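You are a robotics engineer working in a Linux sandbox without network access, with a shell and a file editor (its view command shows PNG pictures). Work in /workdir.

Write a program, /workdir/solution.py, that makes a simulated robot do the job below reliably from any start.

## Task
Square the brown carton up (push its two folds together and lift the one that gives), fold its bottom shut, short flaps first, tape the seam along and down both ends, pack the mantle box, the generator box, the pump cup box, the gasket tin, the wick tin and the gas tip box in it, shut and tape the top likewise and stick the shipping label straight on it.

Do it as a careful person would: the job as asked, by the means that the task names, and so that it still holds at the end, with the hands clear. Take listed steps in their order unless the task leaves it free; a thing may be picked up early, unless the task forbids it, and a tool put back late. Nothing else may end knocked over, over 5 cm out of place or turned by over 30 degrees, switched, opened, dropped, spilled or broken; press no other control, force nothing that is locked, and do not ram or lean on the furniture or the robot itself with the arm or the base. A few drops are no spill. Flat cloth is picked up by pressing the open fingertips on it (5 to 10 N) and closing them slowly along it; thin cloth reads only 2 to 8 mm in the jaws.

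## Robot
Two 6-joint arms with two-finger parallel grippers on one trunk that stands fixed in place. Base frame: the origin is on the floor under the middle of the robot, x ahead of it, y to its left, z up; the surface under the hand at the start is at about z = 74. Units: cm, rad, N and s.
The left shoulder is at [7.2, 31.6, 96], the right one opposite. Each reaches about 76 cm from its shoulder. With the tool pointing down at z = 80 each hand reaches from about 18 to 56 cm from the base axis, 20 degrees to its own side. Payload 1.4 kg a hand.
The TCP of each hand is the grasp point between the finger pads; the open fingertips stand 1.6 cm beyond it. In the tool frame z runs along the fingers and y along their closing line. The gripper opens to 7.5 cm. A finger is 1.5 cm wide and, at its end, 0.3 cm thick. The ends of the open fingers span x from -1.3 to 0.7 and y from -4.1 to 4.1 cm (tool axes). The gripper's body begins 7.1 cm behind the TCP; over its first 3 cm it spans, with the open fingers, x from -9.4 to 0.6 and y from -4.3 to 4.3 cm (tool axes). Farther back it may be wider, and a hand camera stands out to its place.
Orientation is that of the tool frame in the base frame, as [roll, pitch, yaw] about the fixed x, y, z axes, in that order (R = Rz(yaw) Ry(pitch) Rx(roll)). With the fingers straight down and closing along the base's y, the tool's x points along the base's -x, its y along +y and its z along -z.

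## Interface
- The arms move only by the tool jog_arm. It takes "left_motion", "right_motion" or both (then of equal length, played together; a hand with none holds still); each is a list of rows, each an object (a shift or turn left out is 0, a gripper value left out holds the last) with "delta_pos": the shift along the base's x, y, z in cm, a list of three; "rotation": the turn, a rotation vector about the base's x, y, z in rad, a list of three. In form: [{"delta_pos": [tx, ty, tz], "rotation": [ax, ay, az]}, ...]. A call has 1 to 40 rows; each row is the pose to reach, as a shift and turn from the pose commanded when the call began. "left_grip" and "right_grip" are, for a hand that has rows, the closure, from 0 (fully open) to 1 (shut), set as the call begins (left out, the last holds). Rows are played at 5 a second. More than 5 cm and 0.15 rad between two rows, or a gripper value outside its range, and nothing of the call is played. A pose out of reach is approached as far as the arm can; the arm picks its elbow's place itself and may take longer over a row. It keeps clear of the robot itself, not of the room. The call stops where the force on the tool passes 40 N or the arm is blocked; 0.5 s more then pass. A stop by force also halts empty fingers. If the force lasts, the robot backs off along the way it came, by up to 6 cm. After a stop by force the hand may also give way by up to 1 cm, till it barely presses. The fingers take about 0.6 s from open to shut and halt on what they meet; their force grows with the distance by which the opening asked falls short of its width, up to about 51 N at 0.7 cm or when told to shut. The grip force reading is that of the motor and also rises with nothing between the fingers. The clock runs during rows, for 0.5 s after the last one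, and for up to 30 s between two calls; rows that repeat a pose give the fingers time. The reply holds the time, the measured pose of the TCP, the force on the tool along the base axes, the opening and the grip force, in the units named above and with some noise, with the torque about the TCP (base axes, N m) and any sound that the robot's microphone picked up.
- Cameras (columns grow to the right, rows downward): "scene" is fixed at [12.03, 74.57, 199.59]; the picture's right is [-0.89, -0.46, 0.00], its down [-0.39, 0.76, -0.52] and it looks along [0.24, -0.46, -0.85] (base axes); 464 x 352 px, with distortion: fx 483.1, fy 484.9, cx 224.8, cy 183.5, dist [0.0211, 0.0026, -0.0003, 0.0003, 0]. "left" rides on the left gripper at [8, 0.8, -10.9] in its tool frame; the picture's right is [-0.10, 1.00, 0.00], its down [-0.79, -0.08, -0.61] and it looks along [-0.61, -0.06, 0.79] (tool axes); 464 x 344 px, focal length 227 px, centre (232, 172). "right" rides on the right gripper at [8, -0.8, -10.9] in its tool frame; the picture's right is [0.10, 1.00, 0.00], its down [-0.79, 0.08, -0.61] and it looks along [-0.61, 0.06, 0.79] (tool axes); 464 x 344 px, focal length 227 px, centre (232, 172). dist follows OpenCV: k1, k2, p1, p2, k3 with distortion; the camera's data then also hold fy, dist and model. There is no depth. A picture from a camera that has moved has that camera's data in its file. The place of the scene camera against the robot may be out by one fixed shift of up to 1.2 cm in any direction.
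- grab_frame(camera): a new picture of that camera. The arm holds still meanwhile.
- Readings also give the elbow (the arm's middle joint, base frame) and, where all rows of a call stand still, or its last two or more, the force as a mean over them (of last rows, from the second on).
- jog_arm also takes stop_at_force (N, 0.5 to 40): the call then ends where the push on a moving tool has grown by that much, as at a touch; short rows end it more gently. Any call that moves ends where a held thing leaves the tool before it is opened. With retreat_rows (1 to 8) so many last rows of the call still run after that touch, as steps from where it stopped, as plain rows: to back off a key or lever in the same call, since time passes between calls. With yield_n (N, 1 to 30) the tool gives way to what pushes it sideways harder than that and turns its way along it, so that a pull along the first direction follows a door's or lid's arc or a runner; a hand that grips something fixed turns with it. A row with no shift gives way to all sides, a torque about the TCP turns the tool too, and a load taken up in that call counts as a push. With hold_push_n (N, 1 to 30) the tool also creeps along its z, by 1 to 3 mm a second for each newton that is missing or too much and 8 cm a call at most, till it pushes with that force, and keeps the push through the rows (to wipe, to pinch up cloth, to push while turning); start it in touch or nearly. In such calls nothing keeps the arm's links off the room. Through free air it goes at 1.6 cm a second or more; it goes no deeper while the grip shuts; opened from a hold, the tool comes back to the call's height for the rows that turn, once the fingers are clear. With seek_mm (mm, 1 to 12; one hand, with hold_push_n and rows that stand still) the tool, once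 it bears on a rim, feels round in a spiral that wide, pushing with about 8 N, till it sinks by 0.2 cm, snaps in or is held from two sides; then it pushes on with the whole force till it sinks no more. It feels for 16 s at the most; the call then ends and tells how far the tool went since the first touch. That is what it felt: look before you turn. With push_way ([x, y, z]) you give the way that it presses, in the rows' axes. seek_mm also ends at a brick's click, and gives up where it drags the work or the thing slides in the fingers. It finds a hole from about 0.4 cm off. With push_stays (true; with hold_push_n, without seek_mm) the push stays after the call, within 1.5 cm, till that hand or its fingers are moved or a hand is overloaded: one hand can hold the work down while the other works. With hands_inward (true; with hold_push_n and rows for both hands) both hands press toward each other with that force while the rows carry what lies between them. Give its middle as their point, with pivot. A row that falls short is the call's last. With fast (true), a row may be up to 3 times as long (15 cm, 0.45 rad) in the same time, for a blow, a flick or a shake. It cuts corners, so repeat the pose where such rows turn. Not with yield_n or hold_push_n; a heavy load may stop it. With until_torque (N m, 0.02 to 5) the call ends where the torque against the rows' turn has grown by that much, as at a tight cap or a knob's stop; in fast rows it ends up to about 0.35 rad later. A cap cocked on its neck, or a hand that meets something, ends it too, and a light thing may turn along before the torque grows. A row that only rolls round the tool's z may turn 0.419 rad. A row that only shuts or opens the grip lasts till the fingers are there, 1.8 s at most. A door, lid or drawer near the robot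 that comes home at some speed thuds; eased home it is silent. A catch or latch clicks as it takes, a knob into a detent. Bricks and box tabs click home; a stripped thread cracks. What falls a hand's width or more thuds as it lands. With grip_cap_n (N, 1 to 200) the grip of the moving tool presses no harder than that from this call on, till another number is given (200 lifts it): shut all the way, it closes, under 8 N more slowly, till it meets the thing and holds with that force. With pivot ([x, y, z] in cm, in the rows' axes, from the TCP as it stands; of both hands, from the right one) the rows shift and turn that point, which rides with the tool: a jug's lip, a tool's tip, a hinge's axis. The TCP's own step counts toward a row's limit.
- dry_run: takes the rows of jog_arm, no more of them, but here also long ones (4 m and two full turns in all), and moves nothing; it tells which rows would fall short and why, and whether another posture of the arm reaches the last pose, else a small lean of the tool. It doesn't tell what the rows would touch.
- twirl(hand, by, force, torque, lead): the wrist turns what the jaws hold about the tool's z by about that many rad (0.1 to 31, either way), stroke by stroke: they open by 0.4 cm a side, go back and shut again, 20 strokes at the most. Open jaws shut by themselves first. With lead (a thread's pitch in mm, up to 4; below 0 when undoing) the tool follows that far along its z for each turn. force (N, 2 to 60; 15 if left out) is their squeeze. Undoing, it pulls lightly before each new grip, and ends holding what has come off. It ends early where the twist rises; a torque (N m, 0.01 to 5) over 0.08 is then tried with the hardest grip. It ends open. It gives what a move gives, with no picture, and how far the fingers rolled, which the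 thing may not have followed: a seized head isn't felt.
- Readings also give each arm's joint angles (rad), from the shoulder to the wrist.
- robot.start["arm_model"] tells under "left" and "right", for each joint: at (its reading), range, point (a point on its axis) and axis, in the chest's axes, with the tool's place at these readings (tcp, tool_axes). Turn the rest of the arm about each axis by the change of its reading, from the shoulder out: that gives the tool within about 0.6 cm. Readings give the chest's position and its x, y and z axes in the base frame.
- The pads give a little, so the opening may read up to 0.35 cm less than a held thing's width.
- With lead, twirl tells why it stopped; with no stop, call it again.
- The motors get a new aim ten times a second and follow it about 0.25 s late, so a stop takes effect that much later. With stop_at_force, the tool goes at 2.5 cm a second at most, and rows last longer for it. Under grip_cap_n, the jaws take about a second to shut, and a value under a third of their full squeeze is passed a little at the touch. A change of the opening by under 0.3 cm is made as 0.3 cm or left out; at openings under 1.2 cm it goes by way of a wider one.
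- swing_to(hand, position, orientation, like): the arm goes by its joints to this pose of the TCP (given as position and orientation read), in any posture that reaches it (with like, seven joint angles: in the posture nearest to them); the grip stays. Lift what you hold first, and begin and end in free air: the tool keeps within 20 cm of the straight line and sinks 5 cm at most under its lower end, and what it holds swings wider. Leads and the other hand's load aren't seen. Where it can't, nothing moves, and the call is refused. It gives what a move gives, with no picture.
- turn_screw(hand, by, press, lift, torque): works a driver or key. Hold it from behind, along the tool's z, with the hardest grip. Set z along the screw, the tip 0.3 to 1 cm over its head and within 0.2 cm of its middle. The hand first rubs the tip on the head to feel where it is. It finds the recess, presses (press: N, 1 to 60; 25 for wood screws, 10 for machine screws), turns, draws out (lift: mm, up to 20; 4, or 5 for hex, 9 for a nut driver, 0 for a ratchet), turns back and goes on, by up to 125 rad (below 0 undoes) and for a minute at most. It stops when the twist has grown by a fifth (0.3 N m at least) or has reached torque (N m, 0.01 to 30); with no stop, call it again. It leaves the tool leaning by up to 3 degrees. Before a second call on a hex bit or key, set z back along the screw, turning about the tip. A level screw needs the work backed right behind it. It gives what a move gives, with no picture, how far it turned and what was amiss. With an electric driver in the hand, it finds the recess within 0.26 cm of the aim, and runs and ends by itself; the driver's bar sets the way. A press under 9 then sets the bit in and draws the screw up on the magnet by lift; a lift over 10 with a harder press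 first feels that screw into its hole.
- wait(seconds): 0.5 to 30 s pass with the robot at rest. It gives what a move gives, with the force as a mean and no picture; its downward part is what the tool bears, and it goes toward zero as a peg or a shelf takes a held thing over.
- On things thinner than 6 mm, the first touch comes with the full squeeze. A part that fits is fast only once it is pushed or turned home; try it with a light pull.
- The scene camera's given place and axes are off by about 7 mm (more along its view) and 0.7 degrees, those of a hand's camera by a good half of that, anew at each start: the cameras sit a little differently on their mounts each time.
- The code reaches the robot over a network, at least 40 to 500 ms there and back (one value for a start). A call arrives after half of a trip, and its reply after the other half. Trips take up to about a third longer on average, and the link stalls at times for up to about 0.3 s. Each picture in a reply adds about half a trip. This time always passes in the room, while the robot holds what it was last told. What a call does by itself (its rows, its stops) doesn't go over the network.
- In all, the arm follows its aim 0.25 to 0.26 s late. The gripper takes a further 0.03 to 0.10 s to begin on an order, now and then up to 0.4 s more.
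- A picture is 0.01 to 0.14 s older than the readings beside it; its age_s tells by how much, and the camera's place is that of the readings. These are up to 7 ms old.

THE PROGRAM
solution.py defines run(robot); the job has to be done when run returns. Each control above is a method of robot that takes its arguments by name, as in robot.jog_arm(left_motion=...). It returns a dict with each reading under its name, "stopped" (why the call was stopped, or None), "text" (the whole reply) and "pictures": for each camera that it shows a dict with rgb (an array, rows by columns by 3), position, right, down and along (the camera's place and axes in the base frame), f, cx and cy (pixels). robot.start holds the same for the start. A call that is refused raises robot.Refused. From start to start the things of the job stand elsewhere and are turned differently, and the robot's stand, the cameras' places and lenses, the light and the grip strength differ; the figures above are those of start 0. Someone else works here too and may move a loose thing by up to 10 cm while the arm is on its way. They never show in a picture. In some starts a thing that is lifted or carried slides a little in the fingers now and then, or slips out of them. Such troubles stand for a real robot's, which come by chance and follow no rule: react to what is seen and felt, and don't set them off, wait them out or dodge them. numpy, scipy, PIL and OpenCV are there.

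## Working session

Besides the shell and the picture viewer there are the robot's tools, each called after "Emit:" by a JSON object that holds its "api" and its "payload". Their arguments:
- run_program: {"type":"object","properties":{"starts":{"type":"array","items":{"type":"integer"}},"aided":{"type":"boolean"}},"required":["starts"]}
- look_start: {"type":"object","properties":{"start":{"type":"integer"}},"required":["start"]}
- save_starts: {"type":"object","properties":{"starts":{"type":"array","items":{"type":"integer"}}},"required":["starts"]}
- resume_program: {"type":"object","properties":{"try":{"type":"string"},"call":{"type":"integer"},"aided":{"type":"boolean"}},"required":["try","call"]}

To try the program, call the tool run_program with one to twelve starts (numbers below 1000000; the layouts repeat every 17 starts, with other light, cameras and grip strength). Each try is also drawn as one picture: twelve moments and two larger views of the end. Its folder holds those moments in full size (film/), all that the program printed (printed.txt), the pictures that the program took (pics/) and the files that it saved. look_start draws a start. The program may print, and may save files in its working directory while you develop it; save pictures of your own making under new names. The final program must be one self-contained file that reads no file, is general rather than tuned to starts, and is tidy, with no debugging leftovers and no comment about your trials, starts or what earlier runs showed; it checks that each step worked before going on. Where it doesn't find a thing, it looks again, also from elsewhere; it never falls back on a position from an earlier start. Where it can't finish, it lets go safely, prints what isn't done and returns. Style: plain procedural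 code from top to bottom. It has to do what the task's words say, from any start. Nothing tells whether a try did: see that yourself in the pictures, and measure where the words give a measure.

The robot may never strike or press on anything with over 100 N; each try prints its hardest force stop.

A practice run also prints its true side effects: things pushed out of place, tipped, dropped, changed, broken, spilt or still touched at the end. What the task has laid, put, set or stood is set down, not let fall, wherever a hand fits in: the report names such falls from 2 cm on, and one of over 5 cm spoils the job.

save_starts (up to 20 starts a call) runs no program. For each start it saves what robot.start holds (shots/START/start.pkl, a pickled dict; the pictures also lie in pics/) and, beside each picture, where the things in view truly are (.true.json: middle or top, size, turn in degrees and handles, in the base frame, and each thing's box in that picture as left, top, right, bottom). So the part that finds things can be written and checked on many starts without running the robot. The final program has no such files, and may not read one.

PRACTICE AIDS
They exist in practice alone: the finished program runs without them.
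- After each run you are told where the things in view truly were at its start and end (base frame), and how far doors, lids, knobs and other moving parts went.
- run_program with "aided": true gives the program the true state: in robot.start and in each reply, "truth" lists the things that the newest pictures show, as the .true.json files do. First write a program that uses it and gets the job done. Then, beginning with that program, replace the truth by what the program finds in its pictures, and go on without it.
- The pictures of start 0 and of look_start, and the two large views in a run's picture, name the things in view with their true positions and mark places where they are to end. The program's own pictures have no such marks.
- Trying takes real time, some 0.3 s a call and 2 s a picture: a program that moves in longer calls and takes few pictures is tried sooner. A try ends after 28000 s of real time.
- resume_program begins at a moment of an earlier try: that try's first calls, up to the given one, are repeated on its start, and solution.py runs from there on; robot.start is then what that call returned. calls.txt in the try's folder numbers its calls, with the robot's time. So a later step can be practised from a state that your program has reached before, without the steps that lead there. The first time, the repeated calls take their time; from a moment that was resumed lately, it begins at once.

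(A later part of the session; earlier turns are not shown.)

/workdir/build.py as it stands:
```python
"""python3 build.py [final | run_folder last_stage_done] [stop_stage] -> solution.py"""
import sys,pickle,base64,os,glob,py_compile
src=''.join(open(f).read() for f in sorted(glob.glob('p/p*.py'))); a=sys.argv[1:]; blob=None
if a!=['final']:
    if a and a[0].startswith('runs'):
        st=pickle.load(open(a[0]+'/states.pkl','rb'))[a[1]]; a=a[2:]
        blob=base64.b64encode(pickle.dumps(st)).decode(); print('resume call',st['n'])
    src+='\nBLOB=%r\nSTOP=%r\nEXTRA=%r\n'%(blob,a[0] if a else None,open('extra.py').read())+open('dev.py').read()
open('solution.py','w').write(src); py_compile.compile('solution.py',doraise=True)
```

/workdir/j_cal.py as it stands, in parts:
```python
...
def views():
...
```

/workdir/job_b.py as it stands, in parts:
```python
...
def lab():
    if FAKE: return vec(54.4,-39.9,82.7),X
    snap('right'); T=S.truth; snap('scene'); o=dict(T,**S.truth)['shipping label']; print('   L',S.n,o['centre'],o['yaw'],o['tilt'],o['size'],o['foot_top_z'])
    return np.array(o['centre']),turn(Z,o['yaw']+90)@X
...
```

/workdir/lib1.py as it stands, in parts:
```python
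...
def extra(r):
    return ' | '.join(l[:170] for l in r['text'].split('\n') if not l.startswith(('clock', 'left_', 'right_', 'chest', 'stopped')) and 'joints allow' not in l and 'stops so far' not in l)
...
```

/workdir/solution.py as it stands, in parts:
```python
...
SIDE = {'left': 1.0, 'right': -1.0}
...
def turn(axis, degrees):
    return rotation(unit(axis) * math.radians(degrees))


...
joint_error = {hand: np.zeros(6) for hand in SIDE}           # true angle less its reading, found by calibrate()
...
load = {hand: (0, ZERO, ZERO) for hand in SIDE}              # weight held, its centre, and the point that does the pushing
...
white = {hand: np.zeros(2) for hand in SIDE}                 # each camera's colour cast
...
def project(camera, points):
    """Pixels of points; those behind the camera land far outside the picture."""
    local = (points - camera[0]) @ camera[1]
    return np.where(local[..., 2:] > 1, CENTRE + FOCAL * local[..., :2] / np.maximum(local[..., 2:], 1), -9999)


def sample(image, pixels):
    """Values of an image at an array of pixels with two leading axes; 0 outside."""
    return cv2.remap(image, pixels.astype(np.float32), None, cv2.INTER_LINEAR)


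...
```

Emit:
{"api": "run_program", "payload": {"starts": [9,10,11,12,13,14,15,16], "aided": true}}

```text
start 9: the program ran to its end; ended at 52 s after 36 calls; force stops 0; side effects: none; picture: runs/114_start9/film.png
truly, at the start (base frame, cm): brown carton middle [40.9, 0.1, 74.2], turned -94.0 degrees; mantle box middle [55.2, 25.6, 76.7], turned -152.0 degrees; brown carton inside top [36.4, 0.4, 81.8], turned -94.0 degrees; generator box middle [44.0, 43.9, 76.4], turned -152.0 degrees; pump cup box middle [46.2, 20.3, 76.6], turned -148.0 degrees; gasket tin middle [50.4, 34.9, 76.4], turned -152.0 degrees; wick tin middle [40.9, 29.4, 76.8], turned -148.0 degrees; gas tip box middle [34.5, 38.4, 76.5], turned -147.0 degrees; shipping label middle [47.5, -49.8, 82.7], turned -90.0 degrees; brown carton back bottom flap middle [31.1, -14.3, 75.1], turned to 0.0 degrees (shut 90.0, open 0.0); brown carton front bottom flap middle [32.0, 0.7, 74.2], turned to 0.0 degrees (shut 90.0, open 0.0); brown carton left bottom flap middle [32.6, 4.2, 74.8], turned to 0.0 degrees (shut 90.0, open 0.0); brown carton back wall middle [39.9, -14.8, 75.1], turned to 178.0 degrees (shut 90.0, open 0.0); order board middle [45.4, 32.6, 74.6], turned -150.0 degrees; brown carton left wall middle [41.1, 3.6, 74.8], turned to 2.0 degrees (shut 90.0, open 0.0); brown carton back top flap middle [48.8, -15.4, 75.1], turned to 0.0 degrees (shut 90.0, open 0.0)
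truly, at the end (base frame, cm): mantle box middle [55.2, 25.6, 76.7], turned -152.0 degrees; brown carton inside top [36.4, 0.4, 81.8], turned -94.0 degrees; generator box middle [44.0, 43.9, 76.4], turned -152.0 degrees; pump cup box middle [46.2, 20.3, 76.6], turned -148.0 degrees; gasket tin middle [50.4, 34.9, 76.4], turned -152.0 degrees; wick tin middle [40.9, 29.4, 76.8], turned -148.0 degrees; gas tip box middle [34.5, 38.4, 76.5], turned -147.0 degrees; shipping label middle [47.5, -49.8, 82.7], turned -90.0 degrees; red tape gun middle [46.8, -34.3, 78.1], turned 0.0 degrees; order board middle [45.4, 32.6, 74.6], turned -150.0 degrees; brown carton back bottom flap middle [31.1, -14.3, 75.1], turned to 0.0 degrees (shut 90.0, open 0.0); label feeder middle [50.1, -49.8, 78.9], turned -90.0 degrees; packing tool board middle [48.0, -41.3, 74.6], turned -90.0 degrees; brown carton back wall middle [39.9, -14.8, 75.1], turned to 178.0 degrees (shut 90.0, open 0.0)
truly, parts that move: brown carton back bottom flap turns from 90 (shut) to 0 (open) degrees: 0 at the start, 0 to 0 on the way, 0 at the end; brown carton front bottom flap turns from 90 (shut) to 0 (open) degrees: 0 at the start, 0 to 0 on the way, 0 at the end; brown carton left bottom flap turns from 90 (shut) to 0 (open) degrees: 0 at the start, 0 to 0 on the way, 0 at the end; brown carton back wall turns from 90 (shut) to 0 (open) degrees: 178 at the start, 178 to 178 on the way, 178 at the end; brown carton left wall turns from 90 (shut) to 0 (open) degrees: 2 at the start, 2 to 2 on the way, 2 at the end; brown carton back top flap turns from 90 (shut) to 0 (open) degrees: 0 at the start, 0 to 0 on the way, 0 at the end; brown carton left top flap turns from 90 (shut) to 0 (open) degrees: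 0 at the start, 0 to 0 on the way, 0 at the end; brown carton front top flap turns from 90 (shut) to 0 (open) degrees: 0 at the start, 0 to 0 on the way, 0 at the end
-- survey 0
DONE 36 51.3

start 10: the program ran to its end; ended at 61 s after 36 calls; force stops 0; side effects: none; picture: runs/114_start10/film.png
truly, at the start (base frame, cm): brown carton middle [45.4, -5.9, 74.2], turned -86.0 degrees; mantle box middle [56.6, 14.4, 76.7], turned -172.0 degrees; brown carton inside top [40.9, -6.2, 81.8], turned -86.0 degrees; generator box middle [52.2, 35.5, 76.4], turned -171.0 degrees; pump cup box middle [46.3, 12.5, 76.6], turned -167.0 degrees; gasket tin middle [55.2, 24.8, 76.4], turned -172.0 degrees; wick tin middle [44.4, 22.8, 76.8], turned -167.0 degrees; gas tip box middle [41.4, 33.5, 76.5], turned -167.0 degrees; shipping label middle [52.7, -56.0, 82.7], turned -89.0 degrees; brown carton front bottom flap middle [36.5, -6.5, 74.2], turned to 0.0 degrees (shut 90.0, open 0.0); brown carton back bottom flap middle [37.5, -21.5, 75.1], turned to 0.0 degrees (shut 90.0, open 0.0); brown carton left bottom flap middle [36.7, -3.0, 74.8], turned to 0.0 degrees (shut 90.0, open 0.0); brown carton back wall middle [46.4, -20.9, 75.1], turned to 178.0 degrees (shut 90.0, open 0.0); brown carton left wall middle [45.2, -2.4, 74.8], turned to 2.0 degrees (shut 90.0, open 0.0); copper reserve cap middle [42.5, 56.2, 76.1], turned -90.0 degrees; winged air valve middle [42.5, 63.3, 76.2], turned -90.0 degrees
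truly, at the end (base frame, cm): brown carton middle [45.4, -5.9, 74.2], turned -86.0 degrees; mantle box middle [56.6, 14.4, 76.7], turned -172.0 degrees; brown carton inside top [40.9, -6.2, 81.8], turned -86.0 degrees; generator box middle [52.2, 35.5, 76.4], turned -171.0 degrees; pump cup box middle [46.3, 12.5, 76.6], turned -167.0 degrees; gasket tin middle [55.2, 24.8, 76.4], turned -172.0 degrees; gas tip box middle [41.4, 33.5, 76.5], turned -167.0 degrees; shipping label middle [52.7, -56.0, 82.7], turned -89.0 degrees; brown carton back bottom flap middle [37.5, -21.5, 75.1], turned to 0.0 degrees (shut 90.0, open 0.0); order board middle [49.7, 24.3, 74.6], turned -170.0 degrees; red tape gun middle [51.8, -40.4, 78.1], turned 1.0 degrees; brown carton back wall middle [46.4, -20.9, 75.1], turned to 178.0 degrees (shut 90.0, open 0.0); copper reserve cap middle [42.5, 56.2, 76.1], turned -90.0 degrees
truly, parts that move: brown carton front bottom flap turns from 90 (shut) to 0 (open) degrees: 0 at the start, 0 to 0 on the way, 0 at the end; brown carton back bottom flap turns from 90 (shut) to 0 (open) degrees: 0 at the start, 0 to 0 on the way, 0 at the end; brown carton left bottom flap turns from 90 (shut) to 0 (open) degrees: 0 at the start, 0 to 0 on the way, 0 at the end; brown carton back wall turns from 90 (shut) to 0 (open) degrees: 178 at the start, 178 to 178 on the way, 178 at the end; brown carton left wall turns from 90 (shut) to 0 (open) degrees: 2 at the start, 2 to 2 on the way, 2 at the end; brown carton back top flap turns from 90 (shut) to 0 (open) degrees: 0 at the start, 0 to 0 on the way, 0 at the end; brown carton front top flap turns from 90 (shut) to 0 (open) degrees: 0 at the start, 0 to 0 on the way, 0 at the end; brown carton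 left top flap turns from 90 (shut) to 0 (open) degrees: 0 at the start, 0 to 0 on the way, 0 at the end
-- survey 0
DONE 36 59.5

start 11: the program ran to its end; ended at 44 s after 36 calls; force stops 0; side effects: none; picture: runs/114_start11/film.png
truly, at the start (base frame, cm): brown carton middle [39.3, 12.0, 74.2], turned -90.0 degrees; mantle box middle [55.1, 34.8, 76.7], turned -161.0 degrees; brown carton inside top [34.9, 12.0, 81.8], turned -90.0 degrees; generator box middle [46.9, 54.6, 76.4], turned -161.0 degrees; pump cup box middle [45.3, 31.0, 76.6], turned -157.0 degrees; gasket tin middle [51.8, 44.7, 76.4], turned -161.0 degrees; wick tin middle [41.5, 40.8, 76.8], turned -157.0 degrees; gas tip box middle [36.6, 50.7, 76.5], turned -156.0 degrees; shipping label middle [47.4, -41.4, 82.7], turned -89.0 degrees; brown carton back bottom flap middle [30.3, -3.0, 75.1], turned to 0.0 degrees (shut 90.0, open 0.0); brown carton front bottom flap middle [30.4, 12.0, 74.2], turned to 0.0 degrees (shut 90.0, open 0.0); brown carton left bottom flap middle [30.9, 15.5, 74.8], turned to 0.0 degrees (shut 90.0, open 0.0); brown carton back wall middle [39.2, -3.0, 75.1], turned to 178.0 degrees (shut 90.0, open 0.0); brown carton left wall middle [39.4, 15.5, 74.8], turned to 2.0 degrees (shut 90.0, open 0.0); brown carton back top flap middle [48.1, -3.1, 75.1], turned to 0.0 degrees (shut 90.0, open 0.0); brown carton front top flap middle [48.2, 11.9, 74.2], turned to 0.0 degrees (shut 90.0, open 0.0)
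truly, at the end (base frame, cm): brown carton middle [39.3, 12.0, 74.2], turned -90.0 degrees; mantle box middle [55.1, 34.8, 76.7], turned -161.0 degrees; brown carton inside top [34.9, 12.0, 81.8], turned -90.0 degrees; generator box middle [46.9, 54.6, 76.4], turned -161.0 degrees; pump cup box middle [45.3, 31.0, 76.6], turned -157.0 degrees; gasket tin middle [51.8, 44.7, 76.4], turned -161.0 degrees; wick tin middle [41.5, 40.8, 76.8], turned -157.0 degrees; gas tip box middle [36.6, 50.7, 76.5], turned -156.0 degrees; shipping label middle [47.4, -41.4, 82.7], turned -89.0 degrees; red tape gun middle [46.3, -25.9, 78.1], turned 1.0 degrees; label feeder middle [50.0, -41.4, 78.9], turned -89.0 degrees; brown carton left bottom flap middle [30.9, 15.5, 74.8], turned to 0.0 degrees (shut 90.0, open 0.0); order board middle [46.5, 43.2, 74.6], turned -159.0 degrees; packing tool board middle [47.7, -32.9, 74.6], turned -89.0 degrees; brown carton left wall middle [39.4, 15.5, 74.8], turned to 2.0 degrees (shut 90.0, open 0.0); brown carton front bottom flap middle [30.4, 12.0, 74.2], turned to 0.0 degrees (shut 90.0, open 0.0)
truly, parts that move: brown carton back bottom flap turns from 90 (shut) to 0 (open) degrees: 0 at the start, 0 to 0 on the way, 0 at the end; brown carton front bottom flap turns from 90 (shut) to 0 (open) degrees: 0 at the start, 0 to 0 on the way, 0 at the end; brown carton left bottom flap turns from 90 (shut) to 0 (open) degrees: 0 at the start, 0 to 0 on the way, 0 at the end; brown carton back wall turns from 90 (shut) to 0 (open) degrees: 178 at the start, 178 to 178 on the way, 178 at the end; brown carton left wall turns from 90 (shut) to 0 (open) degrees: 2 at the start, 2 to 2 on the way, 2 at the end; brown carton back top flap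 turns from 90 (shut) to 0 (open) degrees: 0 at the start, 0 to 0 on the way, 0 at the end; brown carton front top flap turns from 90 (shut) to 0 (open) degrees: 0 at the start, 0 to 0 on the way, 0 at the end; brown carton left top flap turns from 90 (shut) to 0 (open) degrees: 0 at the start, 0 to 0 on the way, 0 at the end
-- survey 0
DONE 36 43.6

start 12: the program ran to its end; ended at 55 s after 36 calls; force stops 0; side effects: none; picture: runs/114_start12/film.png
truly, at the start (base frame, cm): brown carton middle [48.1, 15.7, 74.2], turned -61.0 degrees; mantle box middle [52.2, 62.1, 76.7], turned -33.0 degrees; brown carton inside top [44.3, 13.5, 81.8], turned -61.0 degrees; generator box middle [41.5, 43.4, 76.4], turned -33.0 degrees; pump cup box middle [61.2, 56.7, 76.6], turned -29.0 degrees; gasket tin middle [46.3, 53.3, 76.4], turned -33.0 degrees; wick tin middle [55.8, 47.7, 76.8], turned -29.0 degrees; gas tip box middle [51.0, 37.7, 76.5], turned -28.0 degrees; shipping label middle [50.8, -36.5, 82.7], turned -86.0 degrees; brown carton left bottom flap middle [39.0, 14.6, 74.8], turned to 0.0 degrees (shut 90.0, open 0.0); brown carton front bottom flap middle [40.4, 11.3, 74.2], turned to 0.0 degrees (shut 90.0, open 0.0); brown carton back bottom flap middle [47.7, -1.8, 75.1], turned to 0.0 degrees (shut 90.0, open 0.0); brown carton left wall middle [46.4, 18.7, 74.8], turned to 2.0 degrees (shut 90.0, open 0.0); brown carton back wall middle [55.5, 2.6, 75.1], turned to 178.0 degrees (shut 90.0, open 0.0); brown carton left top flap middle [53.8, 22.9, 74.8], turned to 0.0 degrees (shut 90.0, open 0.0); red tape gun middle [49.1, -21.1, 78.1], turned 4.0 degrees
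truly, at the end (base frame, cm): brown carton middle [48.1, 15.7, 74.2], turned -61.0 degrees; mantle box middle [52.2, 62.1, 76.7], turned -33.0 degrees; brown carton inside top [44.3, 13.5, 81.8], turned -61.0 degrees; generator box middle [41.5, 43.4, 76.4], turned -33.0 degrees; pump cup box middle [61.2, 56.7, 76.6], turned -29.0 degrees; gasket tin middle [46.3, 53.3, 76.4], turned -33.0 degrees; wick tin middle [55.8, 47.7, 76.8], turned -29.0 degrees; gas tip box middle [51.0, 37.7, 76.5], turned -28.0 degrees; shipping label middle [50.8, -36.5, 82.7], turned -86.0 degrees; label feeder middle [53.4, -36.3, 78.9], turned -86.0 degrees; brown carton left bottom flap middle [39.0, 14.6, 74.8], turned to 0.0 degrees (shut 90.0, open 0.0); brown carton left wall middle [46.4, 18.7, 74.8], turned to 2.0 degrees (shut 90.0, open 0.0); red tape gun middle [49.1, -21.1, 78.1], turned 4.0 degrees; packing tool board middle [50.7, -28.0, 74.6], turned -86.0 degrees
truly, parts that move: brown carton left bottom flap turns from 90 (shut) to 0 (open) degrees: 0 at the start, 0 to 0 on the way, 0 at the end; brown carton front bottom flap turns from 90 (shut) to 0 (open) degrees: 0 at the start, 0 to 0 on the way, 0 at the end; brown carton back bottom flap turns from 90 (shut) to 0 (open) degrees: 0 at the start, 0 to 0 on the way, 0 at the end; brown carton left wall turns from 90 (shut) to 0 (open) degrees: 2 at the start, 2 to 2 on the way, 2 at the end; brown carton back wall turns from 90 (shut) to 0 (open) degrees: 178 at the start, 178 to 178 on the way, 178 at the end; brown carton left top flap turns from 90 (shut) to 0 (open) degrees: 0 at the start, 0 to 0 on the way, 0 at the end; brown carton front top flap turns from 90 (shut) to 0 (open) degrees: 0 at the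 start, 0 to 0 on the way, 0 at the end; brown carton back top flap turns from 90 (shut) to 0 (open) degrees: 0 at the start, 0 to 0 on the way, 0 at the end
-- survey 0
DONE 36 53.9

start 13: the program ran to its end; ended at 47 s after 36 calls; force stops 0; side effects: none; picture: runs/114_start13/film.png
truly, at the start (base frame, cm): brown carton middle [50.5, 2.5, 74.2], turned -98.0 degrees; mantle box middle [62.1, 28.3, 76.7], turned -161.0 degrees; brown carton inside top [46.0, 3.1, 81.8], turned -98.0 degrees; generator box middle [53.9, 48.1, 76.4], turned -161.0 degrees; pump cup box middle [52.3, 24.5, 76.6], turned -157.0 degrees; gasket tin middle [58.8, 38.2, 76.4], turned -161.0 degrees; wick tin middle [48.5, 34.3, 76.8], turned -157.0 degrees; gas tip box middle [43.6, 44.2, 76.5], turned -156.0 degrees; shipping label middle [50.7, -50.2, 82.7], turned -86.0 degrees; brown carton back bottom flap middle [39.6, -11.2, 75.1], turned to 0.0 degrees (shut 90.0, open 0.0); brown carton front bottom flap middle [41.6, 3.7, 74.2], turned to 0.0 degrees (shut 90.0, open 0.0); brown carton left bottom flap middle [42.5, 7.1, 74.8], turned to 0.0 degrees (shut 90.0, open 0.0); brown carton back wall middle [48.4, -12.4, 75.1], turned to 178.0 degrees (shut 90.0, open 0.0); copper reserve cap middle [42.5, 61.2, 76.1], turned -90.0 degrees; brown carton left wall middle [50.9, 6.0, 74.8], turned to 2.0 degrees (shut 90.0, open 0.0); black outer flame cap middle [51.0, 61.2, 76.4], turned -90.0 degrees
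truly, at the end (base frame, cm): mantle box middle [62.1, 28.3, 76.7], turned -161.0 degrees; brown carton inside top [46.0, 3.1, 81.8], turned -98.0 degrees; generator box middle [53.9, 48.1, 76.4], turned -161.0 degrees; pump cup box middle [52.3, 24.5, 76.6], turned -157.0 degrees; gasket tin middle [58.8, 38.2, 76.4], turned -161.0 degrees; wick tin middle [48.5, 34.3, 76.8], turned -157.0 degrees; gas tip box middle [43.6, 44.2, 76.5], turned -156.0 degrees; shipping label middle [50.7, -50.2, 82.7], turned -86.0 degrees; red tape gun middle [49.1, -34.8, 78.1], turned 4.0 degrees; packing tool board middle [50.7, -41.7, 74.6], turned -86.0 degrees; label feeder middle [53.3, -50.0, 78.9], turned -86.0 degrees; brown carton back bottom flap middle [39.6, -11.2, 75.1], turned to 0.0 degrees (shut 90.0, open 0.0); order board middle [53.5, 36.7, 74.6], turned -159.0 degrees
truly, parts that move: brown carton back bottom flap turns from 90 (shut) to 0 (open) degrees: 0 at the start, 0 to 0 on the way, 0 at the end; brown carton front bottom flap turns from 90 (shut) to 0 (open) degrees: 0 at the start, 0 to 0 on the way, 0 at the end; brown carton left bottom flap turns from 90 (shut) to 0 (open) degrees: 0 at the start, 0 to 0 on the way, 0 at the end; brown carton back wall turns from 90 (shut) to 0 (open) degrees: 178 at the start, 178 to 178 on the way, 178 at the end; brown carton left wall turns from 90 (shut) to 0 (open) degrees: 2 at the start, 2 to 2 on the way, 2 at the end; brown carton back top flap turns from 90 (shut) to 0 (open) degrees: 0 at the start, 0 to 0 on the way, 0 at the end; brown carton left top flap turns from 90 (shut) to 0 (open) degrees: 0 at the start, 0 to 0 on the way, 0 at the end; brown carton front top flap turns from 90 (shut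) to 0 (open) degrees: 0 at the start, 0 to 0 on the way, 0 at the end
-- survey 0
DONE 36 46.2

start 14: the program ran to its end; ended at 52 s after 36 calls; force stops 0; side effects: none; picture: runs/114_start14/film.png
truly, at the start (base frame, cm): mantle box middle [47.7, 54.4, 76.7], turned -23.0 degrees; brown carton inside top [41.0, 11.0, 81.8], turned -95.0 degrees; generator box middle [40.4, 34.1, 76.4], turned -23.0 degrees; pump cup box middle [57.5, 50.6, 76.6], turned -19.0 degrees; gasket tin middle [43.4, 44.8, 76.4], turned -23.0 degrees; wick tin middle [53.7, 40.8, 76.8], turned -19.0 degrees; gas tip box middle [50.7, 30.2, 76.5], turned -18.0 degrees; shipping label middle [49.1, -43.0, 82.7], turned -91.0 degrees; brown carton back bottom flap middle [35.3, -3.6, 75.1], turned to 0.0 degrees (shut 90.0, open 0.0); brown carton front bottom flap middle [36.6, 11.4, 74.2], turned to 0.0 degrees (shut 90.0, open 0.0); brown carton left bottom flap middle [37.3, 14.8, 74.8], turned to 0.0 degrees (shut 90.0, open 0.0); brown carton back wall middle [44.1, -4.4, 75.1], turned to 178.0 degrees (shut 90.0, open 0.0); brown carton left wall middle [45.8, 14.1, 74.8], turned to 2.0 degrees (shut 90.0, open 0.0); brown carton back top flap middle [53.0, -5.1, 75.1], turned to 0.0 degrees (shut 90.0, open 0.0); brown carton front top flap middle [54.3, 9.8, 74.2], turned to 0.0 degrees (shut 90.0, open 0.0); brown carton left top flap middle [54.2, 13.3, 74.8], turned to 0.0 degrees (shut 90.0, open 0.0)
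truly, at the end (base frame, cm): mantle box middle [47.7, 54.4, 76.7], turned -23.0 degrees; brown carton inside top [41.0, 11.0, 81.8], turned -95.0 degrees; generator box middle [40.4, 34.1, 76.4], turned -23.0 degrees; pump cup box middle [57.5, 50.6, 76.6], turned -19.0 degrees; gasket tin middle [43.4, 44.8, 76.4], turned -23.0 degrees; wick tin middle [53.7, 40.8, 76.8], turned -19.0 degrees; gas tip box middle [50.7, 30.2, 76.5], turned -18.0 degrees; shipping label middle [49.1, -43.0, 82.7], turned -91.0 degrees; red tape gun middle [48.8, -27.5, 78.1], turned -1.0 degrees; label feeder middle [51.7, -43.1, 78.9], turned -91.0 degrees; brown carton left bottom flap middle [37.3, 14.8, 74.8], turned to 0.0 degrees (shut 90.0, open 0.0); packing tool board middle [49.8, -34.5, 74.6], turned -91.0 degrees; order board middle [48.4, 42.3, 74.6], turned -21.0 degrees; brown carton front bottom flap middle [36.6, 11.4, 74.2], turned to 0.0 degrees (shut 90.0, open 0.0); brown carton left wall middle [45.8, 14.1, 74.8], turned to 2.0 degrees (shut 90.0, open 0.0)
truly, parts that move: brown carton back bottom flap turns from 90 (shut) to 0 (open) degrees: 0 at the start, 0 to 0 on the way, 0 at the end; brown carton front bottom flap turns from 90 (shut) to 0 (open) degrees: 0 at the start, 0 to 0 on the way, 0 at the end; brown carton left bottom flap turns from 90 (shut) to 0 (open) degrees: 0 at the start, 0 to 0 on the way, 0 at the end; brown carton back wall turns from 90 (shut) to 0 (open) degrees: 178 at the start, 178 to 178 on the way, 178 at the end; brown carton left wall turns from 90 (shut) to 0 (open) degrees: 2 at the start, 2 to 2 on the way, 2 at the end; brown carton back top flap turns from 90 (shut) to 0 (open) degrees: 0 at the start, 0 to 0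 on the way, 0 at the end; brown carton front top flap turns from 90 (shut) to 0 (open) degrees: 0 at the start, 0 to 0 on the way, 0 at the end; brown carton left top flap turns from 90 (shut) to 0 (open) degrees: 0 at the start, 0 to 0 on the way, 0 at the end
-- survey 0
DONE 36 51.3

start 15: the program ran to its end; ended at 57 s after 36 calls; force stops 0; side effects: none; picture: runs/114_start15/film.png
truly, at the start (base frame, cm): brown carton middle [47.0, 9.8, 74.2], turned -90.0 degrees; mantle box middle [51.4, 33.1, 76.7], turned 177.0 degrees; brown carton inside top [42.5, 9.8, 81.8], turned -90.0 degrees; generator box middle [51.1, 54.6, 76.4], turned 178.0 degrees; pump cup box middle [40.9, 33.2, 76.6], turned -178.0 degrees; gasket tin middle [52.0, 43.6, 76.4], turned 177.0 degrees; wick tin middle [41.0, 43.7, 76.8], turned -178.0 degrees; gas tip box middle [40.1, 54.7, 76.5], turned -178.0 degrees; shipping label middle [51.0, -41.5, 82.7], turned -90.0 degrees; brown carton back bottom flap middle [38.1, -5.2, 75.1], turned to 0.0 degrees (shut 90.0, open 0.0); brown carton front bottom flap middle [38.1, 9.8, 74.2], turned to 0.0 degrees (shut 90.0, open 0.0); brown carton left bottom flap middle [38.5, 13.3, 74.8], turned to 0.0 degrees (shut 90.0, open 0.0); brown carton back wall middle [47.0, -5.2, 75.1], turned to 178.0 degrees (shut 90.0, open 0.0); brown carton left wall middle [47.0, 13.3, 74.8], turned to 2.0 degrees (shut 90.0, open 0.0); brown carton back top flap middle [55.9, -5.2, 75.1], turned to 0.0 degrees (shut 90.0, open 0.0); copper reserve cap middle [42.5, 71.2, 76.1], turned -90.0 degrees
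truly, at the end (base frame, cm): brown carton middle [47.0, 9.8, 74.2], turned -90.0 degrees; mantle box middle [51.4, 33.1, 76.7], turned 177.0 degrees; generator box middle [51.1, 54.6, 76.4], turned 178.0 degrees; pump cup box middle [40.9, 33.2, 76.6], turned -178.0 degrees; gasket tin middle [52.0, 43.6, 76.4], turned 177.0 degrees; wick tin middle [41.0, 43.7, 76.8], turned -178.0 degrees; gas tip box middle [40.1, 54.7, 76.5], turned -178.0 degrees; shipping label middle [51.0, -41.5, 82.7], turned -90.0 degrees; red tape gun middle [50.4, -25.9, 78.1], turned 0.0 degrees; label feeder middle [53.6, -41.5, 78.9], turned -90.0 degrees; order board middle [46.5, 44.1, 74.6], turned 179.0 degrees; brown carton left bottom flap middle [38.5, 13.3, 74.8], turned to 0.0 degrees (shut 90.0, open 0.0); packing tool board middle [51.5, -33.0, 74.6], turned -90.0 degrees
truly, parts that move: brown carton back bottom flap turns from 90 (shut) to 0 (open) degrees: 0 at the start, 0 to 0 on the way, 0 at the end; brown carton front bottom flap turns from 90 (shut) to 0 (open) degrees: 0 at the start, 0 to 0 on the way, 0 at the end; brown carton left bottom flap turns from 90 (shut) to 0 (open) degrees: 0 at the start, 0 to 0 on the way, 0 at the end; brown carton back wall turns from 90 (shut) to 0 (open) degrees: 178 at the start, 178 to 178 on the way, 178 at the end; brown carton left wall turns from 90 (shut) to 0 (open) degrees: 2 at the start, 2 to 2 on the way, 2 at the end; brown carton back top flap turns from 90 (shut) to 0 (open) degrees: 0 at the start, 0 to 0 on the way, 0 at the end; brown carton left top flap turns from 90 (shut) to 0 (open) degrees: 0 at the start, 0 to 0 on the way, 0 at the end; brown carton front top flap turns from 90 (shut) to 0 (open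) degrees: 0 at the start, 0 to 0 on the way, 0 at the end
-- survey 0
DONE 36 56.1

start 16: the program ran to its end; ended at 47 s after 36 calls; force stops 0; side effects: none; picture: runs/114_start16/film.png
truly, at the start (base frame, cm): brown carton middle [40.2, -0.7, 74.2], turned -91.0 degrees; mantle box middle [56.8, 30.3, 76.7], turned -96.0 degrees; brown carton inside top [35.7, -0.7, 81.8], turned -91.0 degrees; generator box middle [35.3, 31.3, 76.4], turned -96.0 degrees; pump cup box middle [56.0, 19.8, 76.6], turned -92.0 degrees; gasket tin middle [46.3, 31.5, 76.4], turned -96.0 degrees; wick tin middle [45.6, 20.5, 76.8], turned -92.0 degrees; gas tip box middle [34.5, 20.3, 76.5], turned -91.0 degrees; brown carton back bottom flap middle [31.0, -15.6, 75.1], turned to 0.0 degrees (shut 90.0, open 0.0); brown carton front bottom flap middle [31.3, -0.6, 74.2], turned to 0.0 degrees (shut 90.0, open 0.0); brown carton left bottom flap middle [31.7, 2.9, 74.8], turned to 0.0 degrees (shut 90.0, open 0.0); order board middle [45.5, 26.0, 74.6], turned -94.0 degrees; brown carton back wall middle [39.9, -15.7, 75.1], turned to 178.0 degrees (shut 90.0, open 0.0); brown carton left wall middle [40.2, 2.8, 74.8], turned to 2.0 degrees (shut 90.0, open 0.0); brown carton back top flap middle [48.8, -15.9, 75.1], turned to 0.0 degrees (shut 90.0, open 0.0); brown carton left top flap middle [48.7, 2.6, 74.8], turned to 0.0 degrees (shut 90.0, open 0.0)
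truly, at the end (base frame, cm): mantle box middle [56.8, 30.3, 76.7], turned -96.0 degrees; brown carton inside top [35.7, -0.7, 81.8], turned -91.0 degrees; generator box middle [35.3, 31.3, 76.4], turned -96.0 degrees; pump cup box middle [56.0, 19.8, 76.6], turned -92.0 degrees; gasket tin middle [46.3, 31.5, 76.4], turned -96.0 degrees; shipping label middle [41.4, -51.7, 82.7], turned -92.0 degrees; red tape gun middle [41.3, -36.1, 78.1], turned -2.0 degrees; packing tool board middle [42.2, -43.2, 74.6], turned -92.0 degrees; label feeder middle [44.0, -51.8, 78.9], turned -92.0 degrees; brown carton back bottom flap middle [31.0, -15.6, 75.1], turned to 0.0 degrees (shut 90.0, open 0.0); order board middle [45.5, 26.0, 74.6], turned -94.0 degrees; brown carton back wall middle [39.9, -15.7, 75.1], turned to 178.0 degrees (shut 90.0, open 0.0); brown carton back top flap middle [48.8, -15.9, 75.1], turned to 0.0 degrees (shut 90.0, open 0.0)
truly, parts that move: brown carton back bottom flap turns from 90 (shut) to 0 (open) degrees: 0 at the start, 0 to 0 on the way, 0 at the end; brown carton front bottom flap turns from 90 (shut) to 0 (open) degrees: 0 at the start, 0 to 0 on the way, 0 at the end; brown carton left bottom flap turns from 90 (shut) to 0 (open) degrees: 0 at the start, 0 to 0 on the way, 0 at the end; brown carton back wall turns from 90 (shut) to 0 (open) degrees: 178 at the start, 178 to 178 on the way, 178 at the end; brown carton left wall turns from 90 (shut) to 0 (open) degrees: 2 at the start, 2 to 2 on the way, 2 at the end; brown carton back top flap turns from 90 (shut) to 0 (open) degrees: 0 at the start, 0 to 0 on the way, 0 at the end; brown carton left top flap turns from 90 (shut) to 0 (open) degrees: 0 at the start, 0 to 0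 on the way, 0 at the end; brown carton front top flap turns from 90 (shut) to 0 (open) degrees: 0 at the start, 0 to 0 on the way, 0 at the end
-- survey 0
DONE 36 46.2
```

```bash
cd /workdir; ls -d runs/11[2-4]*
```

```text
runs/112_start7
runs/113_start0
runs/113_start1
runs/113_start2
runs/113_start3
runs/113_start4
runs/113_start5
runs/113_start6
runs/113_start8
runs/114_start10
runs/114_start11
runs/114_start12
runs/114_start13
runs/114_start14
runs/114_start15
runs/114_start16
runs/114_start9
```

```bash
cd /workdir
cat > off.py <<'E'
"""offline access to a run: g=load(folder) -> module namespace with calibration; views(g,folder,stage)"""
import glob,pickle,cv2,numpy as np,json
np.set_printoptions(precision=2,suppress=True,linewidth=170)
def source(): return ''.join(open(f).read() for f in sorted(glob.glob('/workdir/p/p*.py')))
def folder(s): return glob.glob('/workdir/runs/11[234]_start%d'%s)[0]
def restore(g,run,stage='survey',keys=('joint_error','mount_error','white','known')):
    st=pickle.load(open(run+'/states.pkl','rb'))[stage]
    for a in keys: g[a].update(st[a])
def looks(g,run,stage=None):
    L=[l for l in pickle.load(open(run+'/dev.pkl','rb'))['looks'] if stage in (None,l['stage'])]
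    V=[dict(g['make_view'](l['hand'],dict(l['cam'],rgb=cv2.imdecode(l['png'],1)),l['w']>7),n=l['n'],truth=l['truth'],stage=l['stage']) for l in L if l['hand']!='scene']
    return V,{k:o for l in L for k,o in l['truth'].items()}
def fm(v,d=1): return '['+' '.join('%.*f'%(d,x) for x in np.ravel(v))+']'
E
cat > t.py <<'E'
from off import *
exec(source()); g=globals(); out=[]; A={}
import warnings; warnings.simplefilter('ignore')
for s in range(17):
    restore(g,folder(s)); V,T=looks(g,folder(s))
    xs,ys=np.meshgrid(np.arange(88,14,-.33),np.arange(70,-70,-.33),indexing='ij'); P=np.stack([xs,ys,xs*0+74.3],-1); I=[]
    for v in V:
        u=project(v['camera'],P); im=sample(v['rgb'],u).astype(np.float32); im[sample(v['free'],u)<1]=np.nan; I.append(im)
    im=np.nan_to_num(np.nanmedian(I,0)).astype('uint8').copy(); cv2.putText(im,str(s),(3,15),0,.5,(0,255,255)); out.append(im)
    for h in SIDE:
        t=np.concatenate([np.log(v['rgb'][v['free']>0][::7]+8.) for v in V if v['hand']==h]); c=t[:,:2]-t[:,1:]; m=np.zeros(2)
        for r in (.25,.15,.1,.08,.08): m=np.median(c[np.linalg.norm(c-m,axis=1)<r],0)
        white[h]=m
    print(s,*[fm(np.degrees(joint_error[h])) for h in SIDE],*white.values())
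    for n,o in T.items():
        if 'size' in o and 'centre' in o and n!='red tape gun' and ('box' in n or 'tin' in n or 'label' in n or 'carton' in n):
            c=np.array(o['centre']); c[2]=o['foot_top_z'][1]; P=c+np.random.uniform(-.45,.45,(1,60,3))*[*o['size'][:2],0]@turn(Z,o['yaw']).T*(.75 if 'tin' in n else 1)
            for v in V:
                u=project(v['camera'],P); d=v['camera'][0]-c
                if (sample(v['free'],u)>0).all() and d[2]/np.linalg.norm(d)>.65:
                    t=np.log(sample(v['rgb'],u)[0]+8.); A.setdefault(n,[]).append(np.median(np.c_[t[:,:2]-t[:,1:]-white[v['hand']],t.max(1)],0))
for n,L in A.items(): print(n,len(L),*np.percentile(L,(3,20,50,80,97),axis=0).T)
out+=[out[0]*0]*3
cv2.imwrite('v/m.png',np.vstack([np.hstack(out[i:i+4]) for i in range(0,20,4)])[:,:,::-1])
E
python3 t.py
```

```text
0 [-1.1 -0.1 -0.1 3.5 0.2 0.3] [0.7 -0.2 -0.2 0.2 -1.6 2.3] [-0.01  0.01] [0.01 0.03]
1 [0.5 -0.6 0.0 -3.2 -2.7 -1.5] [-1.6 -0.2 -0.1 -0.3 -0.9 0.7] [0.03 0.1 ] [0.04 0.12]
2 [0.0 -0.4 0.3 -1.7 1.7 2.1] [0.2 -0.6 0.2 -3.1 -1.6 -5.2] [0.07 0.1 ] [0.06 0.11]
3 [1.0 -0.3 -0.3 -1.4 0.1 1.8] [-2.4 -0.0 0.1 1.6 -3.4 2.6] [0.03 0.09] [0.05 0.12]
4 [0.7 -0.6 0.0 -3.2 1.5 3.0] [-0.9 -0.2 -0.3 -2.9 -1.7 0.1] [0.01 0.02] [0.06 0.07]
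5 [-0.2 -0.3 0.1 1.3 -0.6 0.4] [0.0 -0.1 -0.5 1.2 -0.3 -1.6] [0.04 0.04] [0.05 0.05]
6 [-1.2 -0.0 0.4 2.5 0.0 -1.0] [0.4 0.2 0.1 -1.2 -2.6 -0.8] [0.04 0.08] [0.08 0.13]
7 [0.2 -0.3 -0.0 -1.0 -0.3 -1.9] [-0.9 -0.1 -0.3 -0.2 -3.0 -3.6] [0.01 0.08] [0.01 0.09]
8 [0.1 -0.5 -0.1 0.7 -0.5 -0.2] [0.1 -0.5 -0.3 1.6 0.8 0.9] [0.04 0.12] [0.1  0.17]
9 [-0.9 -0.2 0.1 2.5 1.8 1.4] [1.4 -0.3 -0.6 -0.8 -0.9 -0.4] [0.01 0.07] [0.07 0.11]
10 [-2.5 0.1 0.2 -0.0 -1.3 -2.9] [1.5 -0.1 -0.4 -4.3 -1.6 1.1] [0.01 0.02] [0.05 0.05]
11 [-0.3 -0.3 0.1 1.2 1.6 1.4] [0.7 -0.1 -0.1 -1.0 -0.2 2.5] [0.02 0.1 ] [0.05 0.14]
12 [-1.5 0.1 0.2 2.1 -0.4 -2.3] [1.3 0.3 -0.4 -2.3 -1.1 0.1] [0.1  0.12] [0.03 0.1 ]
13 [0.1 -0.1 0.1 1.9 -0.4 3.0] [-0.4 0.0 -0.0 2.3 -1.0 -0.9] [0.   0.06] [0.02 0.06]
14 [0.4 -0.1 -0.0 1.5 1.2 -1.5] [-0.1 -0.2 0.6 0.8 -0.7 0.1] [-0.03  0.06] [0.03 0.09]
15 [0.7 -0.4 -0.2 1.2 0.4 1.1] [-0.9 -0.4 0.4 1.0 -1.8 -3.2] [0.03 0.06] [-0.01  0.04]
16 [-0.0 0.2 0.8 1.1 -0.5 0.6] [-0.2 0.6 -0.1 2.0 -0.2 -1.4] [-0.02  0.06] [0.01 0.08]
brown carton 23 [0.17 0.17 0.17 0.17 0.18] [0.26 0.26 0.27 0.27 0.28] [5.06 5.11 5.16 5.23 5.37]
mantle box 69 [0.17 0.32 0.49 0.62 0.87] [0.01 0.04 0.06 0.08 0.13] [4.95 5.21 5.31 5.38 5.52]
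generator box 59 [-0.18 -0.14 -0.1   0.05  0.17] [-0.27 -0.23 -0.18  0.02  0.29] [4.96 5.08 5.19 5.28 5.43]
pump cup box 53 [-0.33 -0.29 -0.18 -0.09 -0.  ] [0.03 0.21 0.27 0.29 0.32] [4.79 4.94 5.04 5.22 5.37]
gasket tin 69 [0.05 0.11 0.15 0.17 0.19] [0.29 0.53 0.77 1.01 1.09] [5.15 5.29 5.41 5.51 5.57]
wick tin 66 [-0.02 -0.    0.09  0.16  0.18] [-0.04 -0.    0.12  0.26  0.3 ] [4.33 4.57 4.98 5.28 5.44]
gas tip box 53 [-0.04 -0.02 -0.01  0.01  0.12] [-0.06 -0.04 -0.02  0.02  0.19] [5.03 5.31 5.4  5.5  5.55]
shipping label 29 [-0.05 -0.03 -0.02 -0.01 -0.01] [-0.08 -0.06 -0.04 -0.03 -0.02] [5.3  5.38 5.46 5.52 5.56]
label feeder 29 [-0.05 -0.03 -0.02 -0.02 -0.01] [-0.08 -0.07 -0.04 -0.03 -0.02] [4.81 5.01 5.18 5.23 5.33]
```

View /workdir/v/m.png

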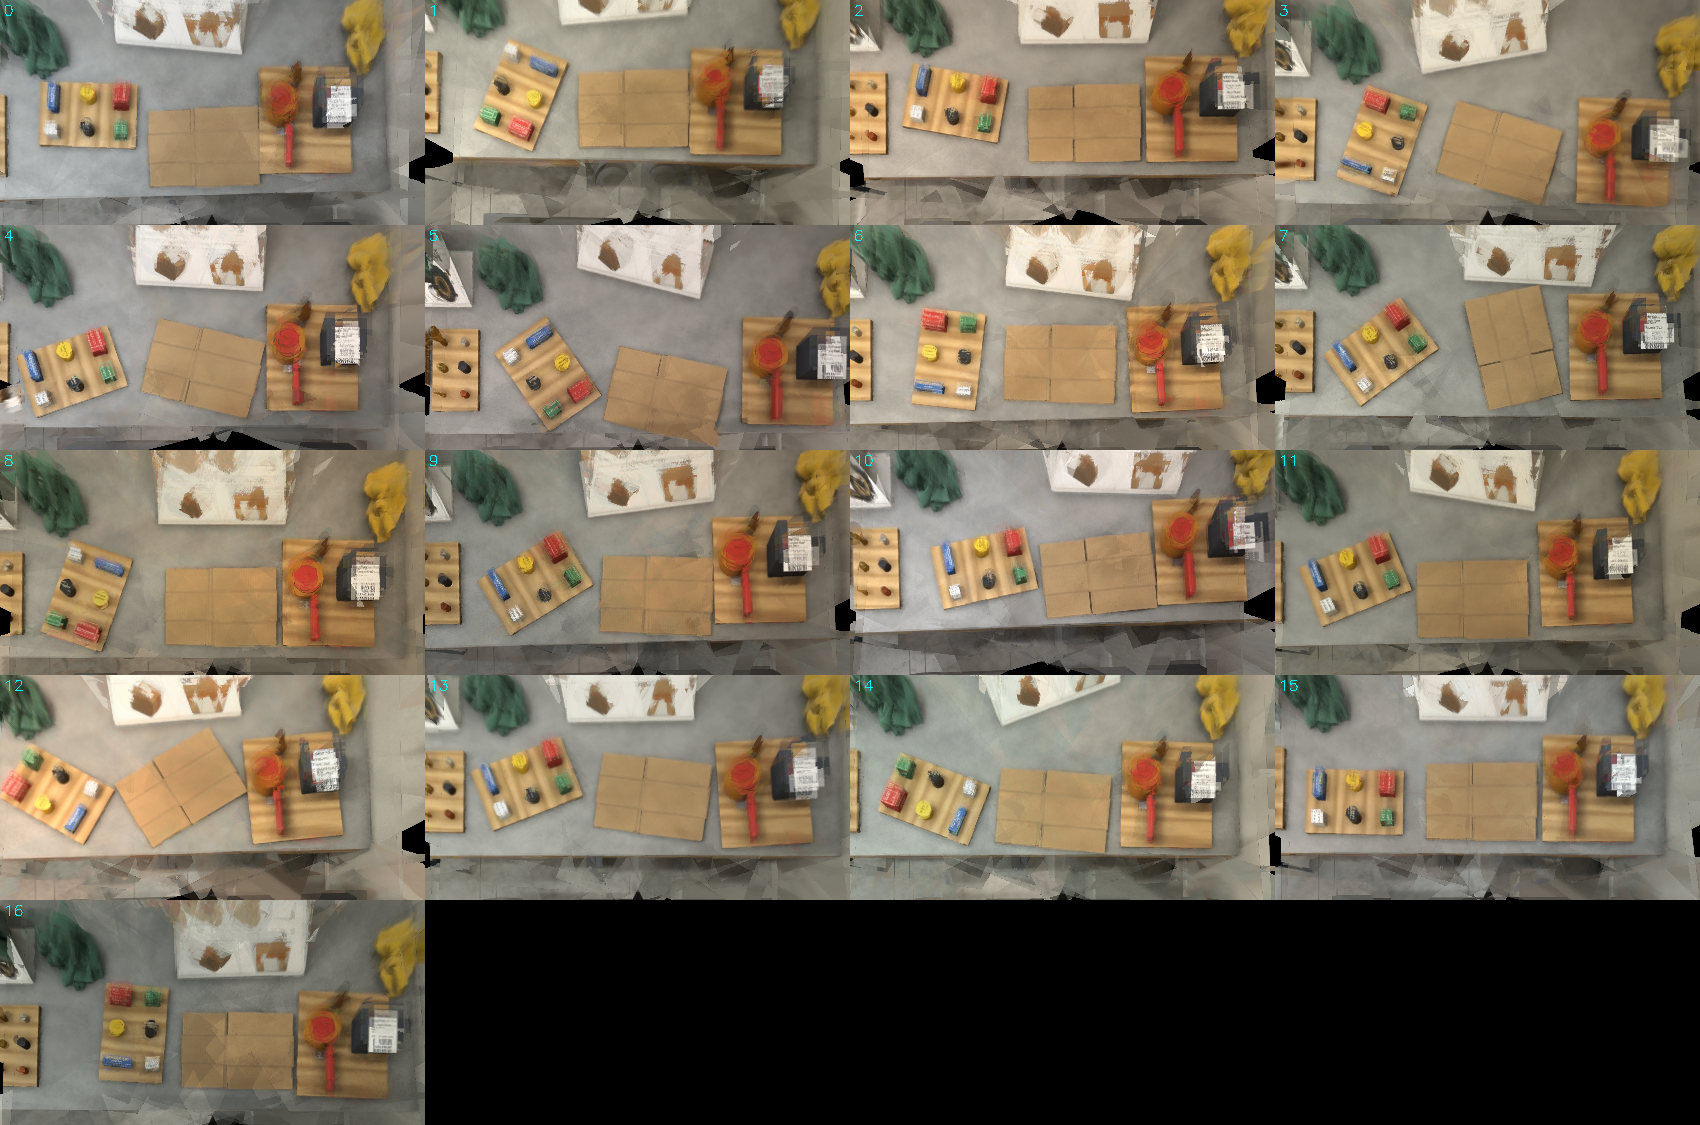

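```bash
cd /workdir; cat > t.py <<'E'
from off import *
exec(source()); g=globals(); rows=[]
for s in (0,3,7,10,12,16):
    restore(g,folder(s)); V,T=looks(g,folder(s)); row=[]
    for n in ('mantle box','generator box','pump cup box','gasket tin','wick tin','gas tip box','shipping label','red tape gun'):
        o=T[n]; c=np.array(o['centre']); P=c+np.array([[1,1,1],[1,-1,1],[-1,-1,1],[-1,1,1]])*np.array(o['size'])/2@turn(Z,o['yaw']).T
        def sc(v):
            u=project(v['camera'],P*.8+.2*c); d=v['camera'][0]-c
            return sample(v['free'],u[None]).mean()*10+d[2]/np.linalg.norm(d)**2*30
        v=max(V,key=sc); u=project(v['camera'],P); m=u.mean(0); k=200/(np.ptp(u,axis=0).max()*1.5)
        im=cv2.warpAffine(v['rgb'],np.array([[k,0,100-k*m[0]],[0,k,100-k*m[1]]]),(200,200),flags=cv2.INTER_CUBIC)
        for p in (u-m)*k+100: cv2.circle(im,tuple(p.round().astype(int).tolist()),2,(0,255,255),-1)
        row.append(im)
    rows.append(np.hstack(row))
cv2.imwrite('v/m.png',np.vstack(rows)[:,:,::-1])
E
python3 t.py
```

```text
(no output)
```

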